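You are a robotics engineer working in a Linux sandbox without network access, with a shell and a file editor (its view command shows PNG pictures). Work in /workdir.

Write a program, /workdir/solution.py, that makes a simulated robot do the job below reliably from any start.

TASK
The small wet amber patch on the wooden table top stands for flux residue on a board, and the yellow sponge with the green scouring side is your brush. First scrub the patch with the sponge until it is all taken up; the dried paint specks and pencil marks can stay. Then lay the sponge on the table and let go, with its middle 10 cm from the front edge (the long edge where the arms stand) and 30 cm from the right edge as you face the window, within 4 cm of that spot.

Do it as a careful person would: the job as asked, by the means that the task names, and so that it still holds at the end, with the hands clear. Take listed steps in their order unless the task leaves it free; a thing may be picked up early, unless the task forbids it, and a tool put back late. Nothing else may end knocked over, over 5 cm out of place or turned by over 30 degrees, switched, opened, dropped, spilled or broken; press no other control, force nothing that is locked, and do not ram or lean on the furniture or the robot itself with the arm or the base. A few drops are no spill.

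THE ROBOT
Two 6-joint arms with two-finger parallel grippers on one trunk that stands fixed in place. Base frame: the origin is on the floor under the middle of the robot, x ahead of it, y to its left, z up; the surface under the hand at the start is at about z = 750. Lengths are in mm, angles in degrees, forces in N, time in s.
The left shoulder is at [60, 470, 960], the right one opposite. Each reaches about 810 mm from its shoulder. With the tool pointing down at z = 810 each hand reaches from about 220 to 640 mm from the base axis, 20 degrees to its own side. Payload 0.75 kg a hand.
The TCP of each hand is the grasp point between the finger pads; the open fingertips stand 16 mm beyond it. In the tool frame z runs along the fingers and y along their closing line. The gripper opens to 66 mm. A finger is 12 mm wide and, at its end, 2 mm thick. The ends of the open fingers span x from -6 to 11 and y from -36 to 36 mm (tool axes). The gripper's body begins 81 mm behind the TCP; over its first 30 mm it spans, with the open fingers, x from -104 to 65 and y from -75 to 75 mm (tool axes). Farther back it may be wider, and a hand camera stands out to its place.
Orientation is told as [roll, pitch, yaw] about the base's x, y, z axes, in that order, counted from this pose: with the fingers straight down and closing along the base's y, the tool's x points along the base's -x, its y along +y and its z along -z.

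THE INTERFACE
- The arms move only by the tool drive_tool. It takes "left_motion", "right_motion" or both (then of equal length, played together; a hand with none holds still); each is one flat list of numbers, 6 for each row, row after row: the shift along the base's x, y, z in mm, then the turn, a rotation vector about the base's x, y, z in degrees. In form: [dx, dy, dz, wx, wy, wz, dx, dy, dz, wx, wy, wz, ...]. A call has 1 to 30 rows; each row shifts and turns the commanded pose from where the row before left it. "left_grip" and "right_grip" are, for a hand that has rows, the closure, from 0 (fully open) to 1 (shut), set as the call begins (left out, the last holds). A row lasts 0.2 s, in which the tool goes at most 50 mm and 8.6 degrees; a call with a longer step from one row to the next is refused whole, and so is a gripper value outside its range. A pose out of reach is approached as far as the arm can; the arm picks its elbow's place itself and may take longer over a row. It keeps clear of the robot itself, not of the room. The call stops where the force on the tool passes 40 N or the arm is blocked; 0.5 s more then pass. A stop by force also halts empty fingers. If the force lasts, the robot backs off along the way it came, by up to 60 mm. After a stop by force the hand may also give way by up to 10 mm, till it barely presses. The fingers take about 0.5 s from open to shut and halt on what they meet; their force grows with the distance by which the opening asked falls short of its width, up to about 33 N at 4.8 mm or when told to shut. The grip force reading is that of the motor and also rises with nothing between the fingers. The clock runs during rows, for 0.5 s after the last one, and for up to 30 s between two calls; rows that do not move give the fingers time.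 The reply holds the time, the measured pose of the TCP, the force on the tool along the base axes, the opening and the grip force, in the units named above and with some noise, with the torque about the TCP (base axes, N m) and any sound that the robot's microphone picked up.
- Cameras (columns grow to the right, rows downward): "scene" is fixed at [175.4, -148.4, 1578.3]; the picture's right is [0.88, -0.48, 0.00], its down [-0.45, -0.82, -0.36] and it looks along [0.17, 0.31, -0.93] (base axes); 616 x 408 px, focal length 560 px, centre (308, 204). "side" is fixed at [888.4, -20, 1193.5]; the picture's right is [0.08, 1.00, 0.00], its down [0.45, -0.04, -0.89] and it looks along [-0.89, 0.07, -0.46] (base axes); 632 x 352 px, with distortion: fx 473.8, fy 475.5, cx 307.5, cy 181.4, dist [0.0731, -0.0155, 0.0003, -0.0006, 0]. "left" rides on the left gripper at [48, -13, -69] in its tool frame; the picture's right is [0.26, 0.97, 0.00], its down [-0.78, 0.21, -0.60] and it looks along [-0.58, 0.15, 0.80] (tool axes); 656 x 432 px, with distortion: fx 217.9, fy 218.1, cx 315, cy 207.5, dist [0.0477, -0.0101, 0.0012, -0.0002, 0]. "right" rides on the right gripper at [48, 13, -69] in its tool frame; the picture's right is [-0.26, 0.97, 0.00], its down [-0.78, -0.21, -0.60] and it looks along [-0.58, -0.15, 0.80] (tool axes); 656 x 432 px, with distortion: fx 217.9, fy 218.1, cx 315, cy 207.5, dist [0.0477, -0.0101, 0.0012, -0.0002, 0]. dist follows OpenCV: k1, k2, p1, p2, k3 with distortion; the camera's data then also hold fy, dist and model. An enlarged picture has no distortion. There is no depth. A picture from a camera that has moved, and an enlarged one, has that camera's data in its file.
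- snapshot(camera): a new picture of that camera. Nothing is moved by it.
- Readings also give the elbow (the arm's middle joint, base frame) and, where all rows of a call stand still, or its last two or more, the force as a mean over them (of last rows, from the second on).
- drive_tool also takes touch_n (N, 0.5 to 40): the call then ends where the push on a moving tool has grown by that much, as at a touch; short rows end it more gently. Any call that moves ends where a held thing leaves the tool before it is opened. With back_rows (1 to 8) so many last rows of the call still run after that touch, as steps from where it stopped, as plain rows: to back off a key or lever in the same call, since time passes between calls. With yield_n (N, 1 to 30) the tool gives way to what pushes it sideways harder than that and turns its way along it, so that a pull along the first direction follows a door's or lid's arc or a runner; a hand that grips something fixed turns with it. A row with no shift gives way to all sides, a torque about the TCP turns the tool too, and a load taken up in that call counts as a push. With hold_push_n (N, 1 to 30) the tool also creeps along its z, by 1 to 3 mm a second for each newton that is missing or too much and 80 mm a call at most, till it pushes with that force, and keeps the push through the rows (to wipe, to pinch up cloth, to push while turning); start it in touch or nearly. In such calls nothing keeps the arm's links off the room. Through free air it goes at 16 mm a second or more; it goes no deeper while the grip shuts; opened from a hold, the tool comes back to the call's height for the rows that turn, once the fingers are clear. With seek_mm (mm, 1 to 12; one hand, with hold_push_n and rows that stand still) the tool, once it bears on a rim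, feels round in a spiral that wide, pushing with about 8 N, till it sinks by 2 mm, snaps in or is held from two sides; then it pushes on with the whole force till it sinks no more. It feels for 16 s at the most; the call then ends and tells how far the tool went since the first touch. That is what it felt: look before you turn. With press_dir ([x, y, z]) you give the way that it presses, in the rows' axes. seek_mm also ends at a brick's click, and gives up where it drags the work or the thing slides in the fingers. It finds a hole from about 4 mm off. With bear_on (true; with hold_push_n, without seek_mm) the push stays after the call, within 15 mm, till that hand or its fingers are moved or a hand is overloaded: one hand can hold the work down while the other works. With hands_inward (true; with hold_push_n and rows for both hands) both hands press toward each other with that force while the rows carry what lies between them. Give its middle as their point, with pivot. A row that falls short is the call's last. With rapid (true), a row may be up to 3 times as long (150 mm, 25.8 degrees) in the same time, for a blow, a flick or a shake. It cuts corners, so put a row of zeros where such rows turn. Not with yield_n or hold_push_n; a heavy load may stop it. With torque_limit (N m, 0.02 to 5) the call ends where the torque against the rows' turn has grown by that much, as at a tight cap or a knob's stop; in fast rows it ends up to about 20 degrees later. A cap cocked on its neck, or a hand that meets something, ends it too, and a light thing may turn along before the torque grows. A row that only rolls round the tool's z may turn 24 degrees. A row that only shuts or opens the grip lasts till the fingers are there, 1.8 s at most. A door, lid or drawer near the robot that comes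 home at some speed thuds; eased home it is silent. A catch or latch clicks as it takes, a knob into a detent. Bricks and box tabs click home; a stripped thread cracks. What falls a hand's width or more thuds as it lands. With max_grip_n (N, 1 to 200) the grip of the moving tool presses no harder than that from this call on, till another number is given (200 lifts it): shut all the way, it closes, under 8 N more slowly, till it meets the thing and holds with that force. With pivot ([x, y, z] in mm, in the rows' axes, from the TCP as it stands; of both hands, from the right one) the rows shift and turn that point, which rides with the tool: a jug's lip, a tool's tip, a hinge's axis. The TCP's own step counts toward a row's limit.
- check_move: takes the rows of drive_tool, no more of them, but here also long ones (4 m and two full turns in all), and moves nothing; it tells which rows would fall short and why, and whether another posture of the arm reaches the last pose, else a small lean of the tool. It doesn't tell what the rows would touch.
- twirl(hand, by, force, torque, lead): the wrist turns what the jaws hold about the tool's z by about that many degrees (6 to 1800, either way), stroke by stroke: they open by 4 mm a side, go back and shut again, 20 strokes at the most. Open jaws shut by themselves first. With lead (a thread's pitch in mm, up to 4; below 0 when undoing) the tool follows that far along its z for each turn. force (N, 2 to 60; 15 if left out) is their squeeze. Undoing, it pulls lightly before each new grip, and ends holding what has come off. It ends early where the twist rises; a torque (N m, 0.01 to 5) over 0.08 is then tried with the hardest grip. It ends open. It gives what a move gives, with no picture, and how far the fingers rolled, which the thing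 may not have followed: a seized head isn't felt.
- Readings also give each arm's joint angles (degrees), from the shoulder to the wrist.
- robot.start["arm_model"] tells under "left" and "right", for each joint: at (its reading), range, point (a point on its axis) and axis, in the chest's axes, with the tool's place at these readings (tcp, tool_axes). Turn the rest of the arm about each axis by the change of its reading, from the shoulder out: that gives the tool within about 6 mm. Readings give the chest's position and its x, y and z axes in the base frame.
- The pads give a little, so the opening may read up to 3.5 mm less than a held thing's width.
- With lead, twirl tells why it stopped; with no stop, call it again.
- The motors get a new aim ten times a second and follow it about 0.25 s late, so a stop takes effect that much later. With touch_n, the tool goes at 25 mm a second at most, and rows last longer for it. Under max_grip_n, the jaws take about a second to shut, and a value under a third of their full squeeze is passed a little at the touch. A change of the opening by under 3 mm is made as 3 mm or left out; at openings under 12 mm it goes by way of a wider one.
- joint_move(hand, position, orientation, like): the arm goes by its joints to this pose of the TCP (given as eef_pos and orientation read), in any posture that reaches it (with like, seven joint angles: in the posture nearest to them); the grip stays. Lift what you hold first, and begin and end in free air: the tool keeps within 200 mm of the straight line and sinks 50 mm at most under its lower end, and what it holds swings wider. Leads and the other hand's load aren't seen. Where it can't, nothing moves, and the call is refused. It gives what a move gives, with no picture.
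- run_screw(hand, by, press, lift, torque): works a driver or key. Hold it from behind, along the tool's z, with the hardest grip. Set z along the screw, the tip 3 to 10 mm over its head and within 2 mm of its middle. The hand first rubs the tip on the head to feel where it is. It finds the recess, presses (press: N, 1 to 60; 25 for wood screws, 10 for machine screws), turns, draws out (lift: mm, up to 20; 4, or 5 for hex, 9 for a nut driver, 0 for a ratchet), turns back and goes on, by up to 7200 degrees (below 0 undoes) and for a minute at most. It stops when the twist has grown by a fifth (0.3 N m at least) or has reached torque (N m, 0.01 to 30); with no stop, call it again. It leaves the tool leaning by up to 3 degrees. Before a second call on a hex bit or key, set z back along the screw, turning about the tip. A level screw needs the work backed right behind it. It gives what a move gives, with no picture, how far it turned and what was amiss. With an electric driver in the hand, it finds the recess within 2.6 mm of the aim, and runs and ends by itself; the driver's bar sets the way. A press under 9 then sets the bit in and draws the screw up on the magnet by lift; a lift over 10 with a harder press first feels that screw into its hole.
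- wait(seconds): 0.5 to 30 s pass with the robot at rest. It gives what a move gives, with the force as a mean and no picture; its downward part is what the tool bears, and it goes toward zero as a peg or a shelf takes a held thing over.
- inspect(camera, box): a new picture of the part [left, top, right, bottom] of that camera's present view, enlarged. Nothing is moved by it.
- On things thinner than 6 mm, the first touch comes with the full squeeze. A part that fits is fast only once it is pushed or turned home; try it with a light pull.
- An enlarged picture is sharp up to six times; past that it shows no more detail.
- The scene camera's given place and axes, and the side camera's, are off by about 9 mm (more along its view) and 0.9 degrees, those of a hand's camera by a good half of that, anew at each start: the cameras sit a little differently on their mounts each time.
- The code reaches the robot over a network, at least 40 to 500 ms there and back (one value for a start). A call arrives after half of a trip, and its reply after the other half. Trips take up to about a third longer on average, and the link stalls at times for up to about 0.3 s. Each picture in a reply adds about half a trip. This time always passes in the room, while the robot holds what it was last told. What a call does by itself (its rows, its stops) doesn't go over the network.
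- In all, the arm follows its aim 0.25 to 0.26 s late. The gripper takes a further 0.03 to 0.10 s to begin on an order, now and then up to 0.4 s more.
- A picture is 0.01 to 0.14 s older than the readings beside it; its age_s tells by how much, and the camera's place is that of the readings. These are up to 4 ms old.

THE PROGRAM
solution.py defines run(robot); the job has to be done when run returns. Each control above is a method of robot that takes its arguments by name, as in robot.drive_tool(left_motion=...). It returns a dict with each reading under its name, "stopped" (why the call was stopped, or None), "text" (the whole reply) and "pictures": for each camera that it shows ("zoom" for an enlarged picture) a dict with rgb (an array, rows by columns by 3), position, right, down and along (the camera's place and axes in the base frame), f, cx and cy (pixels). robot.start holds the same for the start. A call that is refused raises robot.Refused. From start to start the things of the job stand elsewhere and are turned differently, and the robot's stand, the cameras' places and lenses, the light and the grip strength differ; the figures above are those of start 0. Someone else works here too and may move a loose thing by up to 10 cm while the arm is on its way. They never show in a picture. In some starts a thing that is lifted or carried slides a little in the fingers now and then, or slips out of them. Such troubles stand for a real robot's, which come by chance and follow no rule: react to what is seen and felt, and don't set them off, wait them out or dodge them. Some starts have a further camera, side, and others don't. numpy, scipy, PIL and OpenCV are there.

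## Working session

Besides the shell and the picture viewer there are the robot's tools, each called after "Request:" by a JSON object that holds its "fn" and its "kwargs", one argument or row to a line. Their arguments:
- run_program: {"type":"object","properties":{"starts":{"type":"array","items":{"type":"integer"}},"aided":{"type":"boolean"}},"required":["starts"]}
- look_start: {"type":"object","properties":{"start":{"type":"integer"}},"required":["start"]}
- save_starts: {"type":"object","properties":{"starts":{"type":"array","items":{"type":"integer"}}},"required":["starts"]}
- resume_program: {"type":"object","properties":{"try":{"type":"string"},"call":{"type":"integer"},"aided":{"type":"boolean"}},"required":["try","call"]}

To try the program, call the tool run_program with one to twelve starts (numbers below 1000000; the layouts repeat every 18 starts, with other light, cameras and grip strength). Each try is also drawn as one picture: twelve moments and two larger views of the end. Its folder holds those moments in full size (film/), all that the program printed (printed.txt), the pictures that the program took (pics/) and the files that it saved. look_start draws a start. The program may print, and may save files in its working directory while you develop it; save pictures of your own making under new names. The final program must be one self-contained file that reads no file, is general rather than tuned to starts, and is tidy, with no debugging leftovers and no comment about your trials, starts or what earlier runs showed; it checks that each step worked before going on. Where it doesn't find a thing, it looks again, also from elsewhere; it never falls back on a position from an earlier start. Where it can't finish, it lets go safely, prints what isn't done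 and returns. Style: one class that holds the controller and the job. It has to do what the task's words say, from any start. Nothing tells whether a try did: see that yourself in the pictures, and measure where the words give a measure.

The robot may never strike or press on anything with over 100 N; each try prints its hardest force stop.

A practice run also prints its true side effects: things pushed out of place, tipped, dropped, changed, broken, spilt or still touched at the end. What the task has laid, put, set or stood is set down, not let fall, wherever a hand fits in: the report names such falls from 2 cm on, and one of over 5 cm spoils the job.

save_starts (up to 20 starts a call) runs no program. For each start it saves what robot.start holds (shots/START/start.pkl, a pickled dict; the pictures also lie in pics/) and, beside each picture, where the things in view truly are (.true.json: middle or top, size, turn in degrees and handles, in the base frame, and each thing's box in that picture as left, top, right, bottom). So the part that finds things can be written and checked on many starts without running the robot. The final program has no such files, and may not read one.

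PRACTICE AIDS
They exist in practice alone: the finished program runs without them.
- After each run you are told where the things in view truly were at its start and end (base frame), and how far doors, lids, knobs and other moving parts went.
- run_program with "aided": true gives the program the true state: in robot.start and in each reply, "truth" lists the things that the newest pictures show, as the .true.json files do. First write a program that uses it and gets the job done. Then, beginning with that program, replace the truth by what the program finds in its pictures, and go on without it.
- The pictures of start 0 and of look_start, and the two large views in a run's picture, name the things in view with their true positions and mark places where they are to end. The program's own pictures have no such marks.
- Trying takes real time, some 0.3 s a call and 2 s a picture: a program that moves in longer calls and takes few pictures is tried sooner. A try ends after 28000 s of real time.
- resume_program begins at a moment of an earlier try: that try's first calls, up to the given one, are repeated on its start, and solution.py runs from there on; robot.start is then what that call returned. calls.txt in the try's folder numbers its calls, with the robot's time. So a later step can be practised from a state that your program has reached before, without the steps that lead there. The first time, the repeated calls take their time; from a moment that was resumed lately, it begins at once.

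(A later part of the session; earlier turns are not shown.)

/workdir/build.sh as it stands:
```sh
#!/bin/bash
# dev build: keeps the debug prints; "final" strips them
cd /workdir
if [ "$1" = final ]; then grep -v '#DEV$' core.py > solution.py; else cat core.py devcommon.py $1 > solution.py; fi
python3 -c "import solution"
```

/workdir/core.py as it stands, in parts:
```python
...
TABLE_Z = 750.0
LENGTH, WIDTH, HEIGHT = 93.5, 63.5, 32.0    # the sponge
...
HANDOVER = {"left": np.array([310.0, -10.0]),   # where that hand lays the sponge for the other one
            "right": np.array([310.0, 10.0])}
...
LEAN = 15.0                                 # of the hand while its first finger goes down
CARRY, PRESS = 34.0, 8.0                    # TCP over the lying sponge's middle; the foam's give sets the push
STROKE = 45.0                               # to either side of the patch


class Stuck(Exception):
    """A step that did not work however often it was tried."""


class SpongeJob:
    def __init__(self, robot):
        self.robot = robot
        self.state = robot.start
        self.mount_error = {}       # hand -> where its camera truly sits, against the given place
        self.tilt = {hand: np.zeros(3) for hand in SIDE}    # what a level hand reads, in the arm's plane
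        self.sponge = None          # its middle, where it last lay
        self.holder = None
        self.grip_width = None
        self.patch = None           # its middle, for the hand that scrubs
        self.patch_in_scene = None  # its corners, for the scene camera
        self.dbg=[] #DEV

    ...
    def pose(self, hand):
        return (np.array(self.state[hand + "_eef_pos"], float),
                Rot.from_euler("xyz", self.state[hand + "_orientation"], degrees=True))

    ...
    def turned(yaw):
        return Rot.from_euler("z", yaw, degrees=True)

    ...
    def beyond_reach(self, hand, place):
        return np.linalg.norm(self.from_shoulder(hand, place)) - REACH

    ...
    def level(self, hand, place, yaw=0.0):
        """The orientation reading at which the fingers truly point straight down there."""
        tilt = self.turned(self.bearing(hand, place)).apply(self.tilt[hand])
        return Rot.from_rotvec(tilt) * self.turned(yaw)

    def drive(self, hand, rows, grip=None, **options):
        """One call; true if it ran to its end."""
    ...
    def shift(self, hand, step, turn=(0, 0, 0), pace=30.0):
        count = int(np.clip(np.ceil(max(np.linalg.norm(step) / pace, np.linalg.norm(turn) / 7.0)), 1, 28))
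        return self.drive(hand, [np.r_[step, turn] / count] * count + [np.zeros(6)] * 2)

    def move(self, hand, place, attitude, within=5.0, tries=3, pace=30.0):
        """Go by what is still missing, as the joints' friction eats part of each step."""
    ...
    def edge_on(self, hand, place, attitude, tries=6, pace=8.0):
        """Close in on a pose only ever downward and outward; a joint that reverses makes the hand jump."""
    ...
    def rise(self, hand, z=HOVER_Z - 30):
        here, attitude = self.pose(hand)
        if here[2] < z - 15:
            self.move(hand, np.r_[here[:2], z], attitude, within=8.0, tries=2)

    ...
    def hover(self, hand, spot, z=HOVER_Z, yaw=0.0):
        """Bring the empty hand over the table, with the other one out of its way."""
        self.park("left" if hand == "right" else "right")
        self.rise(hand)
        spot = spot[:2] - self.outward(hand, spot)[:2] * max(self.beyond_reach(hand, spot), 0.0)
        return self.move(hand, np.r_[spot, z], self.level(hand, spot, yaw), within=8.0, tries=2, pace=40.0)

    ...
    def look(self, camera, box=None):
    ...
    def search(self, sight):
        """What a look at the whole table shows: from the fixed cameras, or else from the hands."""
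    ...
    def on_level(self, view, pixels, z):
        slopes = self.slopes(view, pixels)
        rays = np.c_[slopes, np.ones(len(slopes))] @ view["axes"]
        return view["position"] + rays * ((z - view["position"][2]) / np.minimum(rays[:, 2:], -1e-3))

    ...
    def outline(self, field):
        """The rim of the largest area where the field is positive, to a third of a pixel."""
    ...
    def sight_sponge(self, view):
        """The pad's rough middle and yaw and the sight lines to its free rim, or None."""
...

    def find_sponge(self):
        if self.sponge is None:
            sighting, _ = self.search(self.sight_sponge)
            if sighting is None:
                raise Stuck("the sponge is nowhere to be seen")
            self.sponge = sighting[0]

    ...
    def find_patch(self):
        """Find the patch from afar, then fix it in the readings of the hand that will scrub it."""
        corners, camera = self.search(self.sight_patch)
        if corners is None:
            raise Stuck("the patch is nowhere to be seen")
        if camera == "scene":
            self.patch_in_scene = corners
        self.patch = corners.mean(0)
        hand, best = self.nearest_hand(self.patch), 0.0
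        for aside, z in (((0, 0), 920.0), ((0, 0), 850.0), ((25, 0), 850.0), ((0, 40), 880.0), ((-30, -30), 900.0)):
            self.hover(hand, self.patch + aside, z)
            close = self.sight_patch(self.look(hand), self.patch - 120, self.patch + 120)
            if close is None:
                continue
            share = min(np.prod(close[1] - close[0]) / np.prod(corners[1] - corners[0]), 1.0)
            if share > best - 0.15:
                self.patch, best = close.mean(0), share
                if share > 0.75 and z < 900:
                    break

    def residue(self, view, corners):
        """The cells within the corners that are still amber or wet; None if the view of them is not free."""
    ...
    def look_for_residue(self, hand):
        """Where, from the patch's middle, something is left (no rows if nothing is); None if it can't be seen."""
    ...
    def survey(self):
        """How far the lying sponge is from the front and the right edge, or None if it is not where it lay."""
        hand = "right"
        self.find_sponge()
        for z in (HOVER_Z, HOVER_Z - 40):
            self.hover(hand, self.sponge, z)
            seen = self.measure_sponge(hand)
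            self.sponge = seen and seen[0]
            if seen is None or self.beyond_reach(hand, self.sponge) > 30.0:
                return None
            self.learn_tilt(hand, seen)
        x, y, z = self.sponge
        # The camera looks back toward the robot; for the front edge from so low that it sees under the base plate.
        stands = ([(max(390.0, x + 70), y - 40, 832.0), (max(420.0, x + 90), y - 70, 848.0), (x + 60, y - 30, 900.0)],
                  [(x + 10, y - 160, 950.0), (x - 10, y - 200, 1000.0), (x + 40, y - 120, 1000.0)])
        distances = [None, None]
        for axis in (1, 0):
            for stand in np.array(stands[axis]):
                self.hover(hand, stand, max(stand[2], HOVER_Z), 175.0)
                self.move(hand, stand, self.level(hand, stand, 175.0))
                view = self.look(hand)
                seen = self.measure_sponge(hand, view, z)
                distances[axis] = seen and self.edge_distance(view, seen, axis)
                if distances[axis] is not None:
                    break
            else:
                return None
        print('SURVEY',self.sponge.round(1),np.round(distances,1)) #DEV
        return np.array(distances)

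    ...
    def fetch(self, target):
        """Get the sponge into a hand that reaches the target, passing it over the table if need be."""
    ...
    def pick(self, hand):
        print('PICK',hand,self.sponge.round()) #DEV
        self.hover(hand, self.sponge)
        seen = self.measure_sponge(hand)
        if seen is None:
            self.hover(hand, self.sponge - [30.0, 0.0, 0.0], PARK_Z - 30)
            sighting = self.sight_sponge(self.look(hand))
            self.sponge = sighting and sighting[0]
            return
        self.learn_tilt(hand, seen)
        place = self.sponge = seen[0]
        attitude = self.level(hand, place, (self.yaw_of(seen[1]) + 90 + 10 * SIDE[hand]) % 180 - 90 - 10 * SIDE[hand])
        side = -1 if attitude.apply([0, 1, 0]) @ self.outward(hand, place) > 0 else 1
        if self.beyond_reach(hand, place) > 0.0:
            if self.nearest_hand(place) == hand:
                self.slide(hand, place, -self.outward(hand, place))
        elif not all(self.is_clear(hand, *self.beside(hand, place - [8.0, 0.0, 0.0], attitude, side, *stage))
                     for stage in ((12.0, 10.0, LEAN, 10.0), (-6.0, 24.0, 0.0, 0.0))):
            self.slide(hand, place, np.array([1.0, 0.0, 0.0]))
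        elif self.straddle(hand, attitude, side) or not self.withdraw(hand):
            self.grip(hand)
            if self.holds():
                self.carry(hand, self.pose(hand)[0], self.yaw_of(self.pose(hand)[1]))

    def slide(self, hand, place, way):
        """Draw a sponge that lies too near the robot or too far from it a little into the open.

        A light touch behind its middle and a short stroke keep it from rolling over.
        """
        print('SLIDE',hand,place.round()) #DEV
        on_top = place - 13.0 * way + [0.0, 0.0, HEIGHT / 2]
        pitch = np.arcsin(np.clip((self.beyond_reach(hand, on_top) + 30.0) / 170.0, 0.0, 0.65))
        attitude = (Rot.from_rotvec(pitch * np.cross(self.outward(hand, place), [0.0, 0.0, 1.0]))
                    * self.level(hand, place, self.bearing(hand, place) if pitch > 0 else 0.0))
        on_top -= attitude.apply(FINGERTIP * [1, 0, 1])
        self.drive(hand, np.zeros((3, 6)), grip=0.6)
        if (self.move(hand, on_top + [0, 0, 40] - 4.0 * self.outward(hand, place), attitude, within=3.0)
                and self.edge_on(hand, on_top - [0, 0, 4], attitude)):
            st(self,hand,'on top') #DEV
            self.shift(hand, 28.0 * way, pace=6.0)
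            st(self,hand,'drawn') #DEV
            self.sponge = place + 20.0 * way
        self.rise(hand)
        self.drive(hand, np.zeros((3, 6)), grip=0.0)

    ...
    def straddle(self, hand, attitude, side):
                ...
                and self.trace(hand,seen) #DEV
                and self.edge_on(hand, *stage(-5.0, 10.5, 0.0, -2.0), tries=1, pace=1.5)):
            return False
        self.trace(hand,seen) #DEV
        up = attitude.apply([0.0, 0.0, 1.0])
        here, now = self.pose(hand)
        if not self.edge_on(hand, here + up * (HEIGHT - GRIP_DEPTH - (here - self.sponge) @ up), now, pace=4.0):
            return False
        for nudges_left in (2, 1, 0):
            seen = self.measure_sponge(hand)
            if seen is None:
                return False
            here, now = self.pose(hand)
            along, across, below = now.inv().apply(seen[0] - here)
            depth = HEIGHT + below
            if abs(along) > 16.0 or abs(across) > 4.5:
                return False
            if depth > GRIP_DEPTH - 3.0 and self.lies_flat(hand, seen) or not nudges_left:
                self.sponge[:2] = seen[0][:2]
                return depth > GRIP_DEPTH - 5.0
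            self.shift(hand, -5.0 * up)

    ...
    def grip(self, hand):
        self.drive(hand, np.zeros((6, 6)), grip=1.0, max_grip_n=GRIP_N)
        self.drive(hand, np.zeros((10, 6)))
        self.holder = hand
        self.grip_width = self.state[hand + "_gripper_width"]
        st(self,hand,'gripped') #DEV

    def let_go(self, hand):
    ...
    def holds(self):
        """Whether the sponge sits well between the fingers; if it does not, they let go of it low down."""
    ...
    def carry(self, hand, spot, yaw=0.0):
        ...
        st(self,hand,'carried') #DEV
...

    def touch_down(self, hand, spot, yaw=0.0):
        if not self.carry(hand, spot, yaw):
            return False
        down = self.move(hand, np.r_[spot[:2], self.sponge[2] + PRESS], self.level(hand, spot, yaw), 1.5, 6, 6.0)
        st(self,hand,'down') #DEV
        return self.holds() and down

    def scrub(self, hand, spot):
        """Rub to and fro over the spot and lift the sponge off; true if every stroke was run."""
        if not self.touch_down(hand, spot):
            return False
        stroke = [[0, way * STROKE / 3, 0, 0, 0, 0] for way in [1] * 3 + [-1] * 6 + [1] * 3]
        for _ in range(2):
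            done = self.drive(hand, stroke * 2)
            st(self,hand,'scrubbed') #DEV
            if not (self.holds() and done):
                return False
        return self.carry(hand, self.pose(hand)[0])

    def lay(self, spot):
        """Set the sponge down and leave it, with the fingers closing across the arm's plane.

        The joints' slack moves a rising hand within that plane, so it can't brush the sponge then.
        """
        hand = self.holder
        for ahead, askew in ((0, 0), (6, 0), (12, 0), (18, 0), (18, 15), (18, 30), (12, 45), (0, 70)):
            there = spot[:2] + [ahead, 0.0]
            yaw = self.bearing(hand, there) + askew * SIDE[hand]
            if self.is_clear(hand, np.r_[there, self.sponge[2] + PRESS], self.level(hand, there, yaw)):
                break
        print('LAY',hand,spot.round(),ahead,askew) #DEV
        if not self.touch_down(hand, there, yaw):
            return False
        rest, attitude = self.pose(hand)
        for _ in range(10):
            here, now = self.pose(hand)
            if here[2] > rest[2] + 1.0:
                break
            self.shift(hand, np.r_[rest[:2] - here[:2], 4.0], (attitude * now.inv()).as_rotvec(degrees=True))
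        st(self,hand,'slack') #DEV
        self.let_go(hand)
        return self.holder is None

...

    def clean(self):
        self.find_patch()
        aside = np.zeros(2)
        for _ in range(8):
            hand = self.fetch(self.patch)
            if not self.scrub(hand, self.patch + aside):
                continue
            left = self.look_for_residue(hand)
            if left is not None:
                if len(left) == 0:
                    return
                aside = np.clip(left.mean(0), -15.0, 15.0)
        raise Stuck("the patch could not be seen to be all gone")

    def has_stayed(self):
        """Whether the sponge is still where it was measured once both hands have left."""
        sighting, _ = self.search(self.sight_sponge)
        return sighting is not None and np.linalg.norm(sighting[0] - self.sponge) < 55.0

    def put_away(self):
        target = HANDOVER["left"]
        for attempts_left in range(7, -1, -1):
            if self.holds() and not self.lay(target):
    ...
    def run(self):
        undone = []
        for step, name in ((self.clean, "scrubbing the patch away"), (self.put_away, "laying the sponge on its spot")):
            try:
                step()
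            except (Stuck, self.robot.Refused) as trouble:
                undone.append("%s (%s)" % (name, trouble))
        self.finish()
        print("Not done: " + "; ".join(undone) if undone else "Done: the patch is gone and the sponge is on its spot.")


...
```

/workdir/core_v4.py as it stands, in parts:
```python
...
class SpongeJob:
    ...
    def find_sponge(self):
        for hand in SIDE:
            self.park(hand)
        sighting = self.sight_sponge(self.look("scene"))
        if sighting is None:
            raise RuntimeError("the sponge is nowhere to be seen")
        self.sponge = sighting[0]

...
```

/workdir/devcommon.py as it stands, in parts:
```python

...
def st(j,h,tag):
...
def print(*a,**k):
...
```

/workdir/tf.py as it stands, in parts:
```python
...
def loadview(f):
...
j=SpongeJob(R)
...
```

View /workdir/v/a.png

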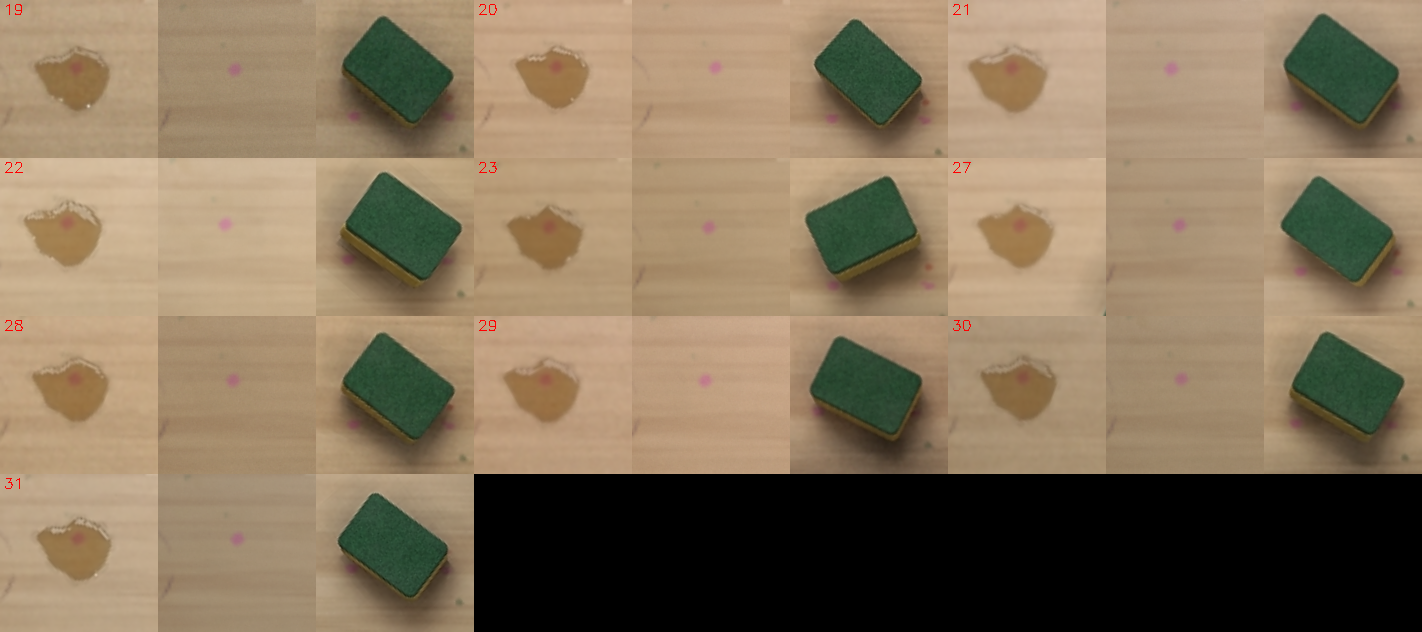

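```bash
cd /workdir && cp core.py core_v6.py && cat > ty.py <<'E'
from tf import *
import glob
fs=['runs/012_start7/pics/069_left.png','runs/012_start7/pics/071_left.png','runs/012_start7/pics/073_scene.png','runs/012_start7/pics/074_side.png','runs/012_start7/pics/024_left.png']
for n in (108,110,113,117,120,125,131,140): fs+=glob.glob(f'shots/{n}/pics/000_scene.png')
for f in fs:
    v=loadview(f); r,g,b=cv2.split(cv2.GaussianBlur(v['rgb'].astype(np.float32),(0,0),.8)+4)
    wood=(r>1.16*b)&(r>g)&(r>50); gb=np.log(g/b); rg=np.log(r/g)
    m=(gb>np.median(gb[wood])+.35)&(r>.95*g)&(rg<np.median(rg[wood])+.02)
    n,l,s,c=cv2.connectedComponentsWithStats(m.astype(np.uint8))
    print(f[-30:],'wood gb %.2f rg %.2f'%(np.median(gb[wood]),np.median(rg[wood])),[(int(s[k,4]),round(float(np.median(gb[l==k])),2),round(float(np.median(rg[l==k])),2),j.on_level(v,c[k],800)[0,:2].round().tolist()) for k in 1+np.argsort(-s[1:,4])[:3]])
E
python3 ty.py
```

```text
s/012_start7/pics/069_left.png wood gb 0.23 rg 0.16 [(3789, 0.6, 0.09, [248.0, 29.0]), (40, 0.69, 0.17, [236.0, 51.0]), (40, 0.78, 0.13, [494.0, 402.0])]
s/012_start7/pics/071_left.png wood gb 0.23 rg 0.16 [(1433, 0.6, 0.09, [247.0, 26.0]), (54, 0.67, 0.17, [229.0, 16.0]), (24, 0.65, 0.17, [230.0, 47.0])]
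/012_start7/pics/073_scene.png wood gb 0.22 rg 0.15 [(752, 0.62, 0.1, [249.0, 34.0]), (49, 0.66, 0.15, [818.0, -171.0]), (12, 0.61, 0.17, [230.0, 54.0])]
s/012_start7/pics/074_side.png wood gb 0.23 rg 0.16 [(182, 0.62, 0.11, [252.0, 5.0]), (71, 1.27, 0.16, [568.0, 442.0]), (61, 0.92, 0.13, [574.0, 515.0])]
s/012_start7/pics/024_left.png wood gb 0.26 rg 0.16 [(39377, 0.68, 0.13, [249.0, 6.0])]
shots/108/pics/000_scene.png wood gb 0.22 rg 0.18 [(40, 0.63, 0.14, [343.0, -3.0]), (24, 0.6, 0.1, [369.0, 18.0]), (1, 0.57, 0.19, [361.0, -51.0])]
shots/110/pics/000_scene.png wood gb 0.23 rg 0.16 [(20, 0.78, 0.16, [905.0, -159.0]), (4, 0.6, 0.16, [282.0, -90.0])]
shots/113/pics/000_scene.png wood gb 0.19 rg 0.10 [(30, 0.58, 0.12, [304.0, -135.0]), (8, 0.57, 0.07, [313.0, -104.0])]
shots/117/pics/000_scene.png wood gb 0.19 rg 0.13 [(73, 0.67, 0.13, [892.0, -157.0]), (47, 0.56, 0.09, [346.0, -44.0]), (8, 0.54, 0.08, [369.0, -58.0])]
shots/120/pics/000_scene.png wood gb 0.24 rg 0.15 [(76, 1.5, 0.15, [598.0, 468.0]), (27, 0.96, 0.16, [603.0, 361.0]), (17, 0.99, 0.15, [589.0, 373.0])]
shots/125/pics/000_scene.png wood gb 0.23 rg 0.15 []
shots/131/pics/000_scene.png wood gb 0.26 rg 0.18 [(86, 0.67, 0.18, [294.0, -139.0]), (2, 0.62, -0.02, [297.0, -143.0])]
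shots/140/pics/000_scene.png wood gb 0.25 rg 0.11 [(46, 1.09, 0.12, [598.0, 410.0]), (1, 0.7, 0.13, [597.0, 390.0])]
```

```bash
cd /workdir && python3 - <<'E'
s=open('core.py').read()
def rep(a,b,n=1):
    global s
    assert s.count(a)==n,(a,s.count(a))
    s=s.replace(a,b)
def block(start,end,new):
    global s
    i=s.index(start); k=s.index(end,i)
    s=s[:i]+new+s[k:]
block('class Stuck','class SpongeJob','')
s=s.replace('raise Stuck(','raise RuntimeError(')
rep('except (Stuck, self.robot.Refused)','except (RuntimeError, ValueError, self.robot.Refused)')
rep('''CARRY, PRESS = 34.0, 8.0                    # TCP over the lying sponge's middle; the foam's give sets the push
''','''CARRY = 34.0                                # of the TCP over the lying sponge's middle
SQUASH = 6.5                                # of the held sponge on the table: the foam's give sets the push
''')
rep('''        self.grip_width = None
''','''        self.grip_width = None
        self.press_z = None         # TCP height at which the held sponge is pressed on the table
''')
rep('''        self.grip_width = self.state[hand + "_gripper_width"]
''','''        self.grip_width = self.state[hand + "_gripper_width"]
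        self.press_z = np.clip(self.pose(hand)[0][2] - SQUASH, self.sponge[2] + 4.5, self.sponge[2] + 8.5)
''')
block('    def touch_down','    def lay(self','''    def scrub(self, hand, spot):
        """Rub to and fro over the spot and lift the sponge off; true if enough strokes bore on the table."""
        if not (self.carry(hand, spot) and self.shift(hand, [0.0, 0.0, -10.0], pace=6.0)):
            return False
        stroke = [[0, way * STROKE / 3, 0, 0, 0, 0] for way in [1] * 3 + [-1] * 6 + [1] * 3]
        pressed = 0
        for _ in range(10):
            sink = np.clip(self.press_z - self.pose(hand)[0][2], -7.0, 7.0)
            done = self.drive(hand, [[0, 0, sink, 0, 0, 0]] + stroke)
            st(self,hand,'scrubbed') #DEV
            if not (self.holds() and done):
                return False
            pressed += self.pose(hand)[0][2] < self.press_z + 2.0
            if pressed == 4:
                return self.carry(hand, self.pose(hand)[0])
        return False

''')
rep("np.r_[there, self.sponge[2] + PRESS], self.level(hand, there, yaw)):","np.r_[there, self.press_z], self.level(hand, there, yaw)):")
rep('''        if not self.touch_down(hand, there, yaw):
            return False
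        rest, attitude = self.pose(hand)
''','''        if not self.carry(hand, there, yaw):
            return False
        self.move(hand, np.r_[there, self.press_z + 1.0], self.level(hand, there, yaw), within=1.5, tries=7, pace=6.0)
        st(self,hand,'down') #DEV
        rest, attitude = self.pose(hand)
        if not self.holds() or rest[2] > self.press_z + 9.0:
            return False
''')
rep('''        for nudges_left in (2, 1, 0):''','''        for nudges_left in (3, 2, 1, 0):''')
rep("self.shift(hand, -5.0 * up)","self.shift(hand, -3.5 * up)")
rep('''    def find_sponge(self):
        if self.sponge is None:
            sighting, _ = self.search(self.sight_sponge)
''','''    def sight_standing(self, view):
        """For a sponge that stands on a long side: its middle and the way from its green face to its yellow one."""
        red, green, blue = cv2.split(cv2.GaussianBlur(view["rgb"].astype(np.float32), (0, 0), 0.8) + 4)
        wood = (red > 1.16 * blue) & (red > green) & (red > 50)
        if not wood.any():
            return None
        yellower, redder = (field - np.median(field[wood]) for field in np.log([green / blue, red / green]))
        foam = self.outline(((yellower > 0.22) & (redder < -0.015) & (red > 0.95 * green)) - 0.5)
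        if len(foam) < 100:
            return None
        top = self.on_level(view, foam, TABLE_Z + WIDTH)[:, :2].astype(np.float32)
        middle, size, angle = cv2.minAreaRect(top)
        near = cv2.polylines(np.zeros(red.shape, np.uint8), [foam.astype(np.int32)], True, 1, 9) > 0
        pad = np.argwhere(near & (green > 1.2 * red))[:, ::-1]
        if not (70 < max(size) < 130 and 15 < min(size) < 58 and len(pad) > 20 and 130 < middle[0] < 680):
            return None
        across = self.turned(angle + 90 * (size[0] > size[1])).apply([1.0, 0.0, 0.0])
        middle = np.r_[middle, TABLE_Z + HEIGHT / 2]
        return middle, across * np.sign(across @ (middle - self.on_level(view, pad, TABLE_Z + WIDTH).mean(0)))

    def find_sponge(self):
        if self.sponge is None:
            sighting, _ = self.search(lambda view: self.sight_sponge(view) or self.sight_standing(view))
''')
rep('''            sighting = self.sight_sponge(self.look(hand))
            self.sponge = sighting and sighting[0]
            return
''','''            view = self.look(hand)
            standing = self.sight_standing(view)
            sighting = standing or self.sight_sponge(view)
            self.sponge = sighting and sighting[0]
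            if standing and self.beyond_reach(hand, self.sponge) < 10.0:
                self.tip_flat(hand, *standing)
            return
''')
rep('''    def slide(self, hand, place, way):''','''    def tip_flat(self, hand, place, way):
        """Nudge a sponge that has come to stand on its side back onto its yellow face."""
        print("The sponge stands on its side; laying it flat.")
        start = np.r_[place[:2], TABLE_Z + WIDTH + 5.0] - 50.0 * way
        self.hover(hand, start)
        self.drive(hand, np.zeros((4, 6)), grip=0.95)
        if self.edge_on(hand, start, self.level(hand, start)):
            self.shift(hand, 85.0 * way, pace=6.0)
            self.sponge = place + 45.0 * way
        self.rise(hand)
        self.drive(hand, np.zeros((4, 6)), grip=0.0)

    def slide(self, hand, place, way):''')
rep('''        if corners is None:
            raise RuntimeError("the patch is nowhere to be seen")
''','''        if corners is None:
            return False
''')
rep('''                if share > 0.75 and z < 900:
                    break
''','''                if share > 0.75 and z < 900:
                    break
        return True
''')
block('    def clean(self):','    def has_stayed','''    def clean(self):
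        if not self.find_patch():
            print("The patch is not to be seen; looking under the sponge.")
            self.find_sponge()
            self.fetch(self.sponge)
            self.lay(np.array([300.0, self.sponge[1] - 140.0 * np.sign(self.sponge[1] + 60.0)]))
            if self.holds() or not self.find_patch():
                raise RuntimeError("the patch is nowhere to be seen")
        aside = np.zeros(2)
        for attempt in range(8):
            hand = self.fetch(self.patch)
            left = self.look_for_residue(hand) if self.scrub(hand, self.patch + aside) else None
            if left is not None:
                if len(left) == 0:
                    return
                print("Some of the patch is left; scrubbing on.")
                aside = np.clip(left.mean(0), -15.0, 15.0)
            if attempt % 2 and self.holds():    # a fresh grip may bear better
                self.lay(HANDOVER[hand])
        raise RuntimeError("the patch could not be seen to be all gone")

''')
open('core.py','w').write(s)
E
cat > ty.py <<'E'
from tf import *
import glob
for f in ['runs/012_start7/pics/%s.png'%n for n in ('069_left','071_left','073_scene','074_side','076_left','080_left')]+sorted(glob.glob('runs/012_start7/pics/*_right.png'))[1:4]:
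    print(f[-14:],j.sight_standing(loadview(f)))
fs=glob.glob('shots/1??/pics/*.png')+glob.glob('runs/021_start2*/pics/*.png'); bad=[f for f in fs if j.sight_standing(loadview(f))]
print(len(fs),len(bad),bad[:12])
E
python3 ty.py; ./build.sh
```

```text
s/069_left.png (array([250.54803467,  32.00092316, 766.        ]), array([-0.99890881,  0.04670311,  0.        ]))
s/071_left.png (array([248.8454895 ,  29.53066826, 766.        ]), array([-0.99906848,  0.04315284,  0.        ]))
/073_scene.png (array([249.33518982,  35.27851486, 766.        ]), array([-0.9993512 ,  0.03601626,  0.        ]))
s/074_side.png None
s/076_left.png (array([250.00222778,  32.99834061, 766.        ]), array([-0.99907001,  0.04311745,  0.        ]))
s/080_left.png (array([249.12324524,  30.44216347, 766.        ]), array([-0.99895917,  0.04561331,  0.        ]))
/149_right.png (array([257.13220215,  42.01231003, 766.        ]), array([-0.99995787, -0.00917976, -0.        ]))
/155_right.png (array([256.34472656,  42.04135513, 766.        ]), array([-0.99995973, -0.0089747 , -0.        ]))
/158_right.png (array([260.95730591,  42.26182556, 766.        ]), array([-9.99999722e-01,  7.45818194e-04,  0.00000000e+00]))
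382 15 ['shots/132/pics/000_side.png', 'shots/112/pics/000_side.png', 'shots/126/pics/000_left.png', 'shots/130/pics/000_left.png', 'shots/130/pics/000_side.png', 'shots/142/pics/000_side.png', 'shots/122/pics/000_side.png', 'shots/127/pics/000_side.png', 'shots/135/pics/000_side.png', 'runs/021_start27/pics/136_right.png', 'runs/021_start22/pics/005_left.png', 'runs/021_start23/pics/131_right.png']
```

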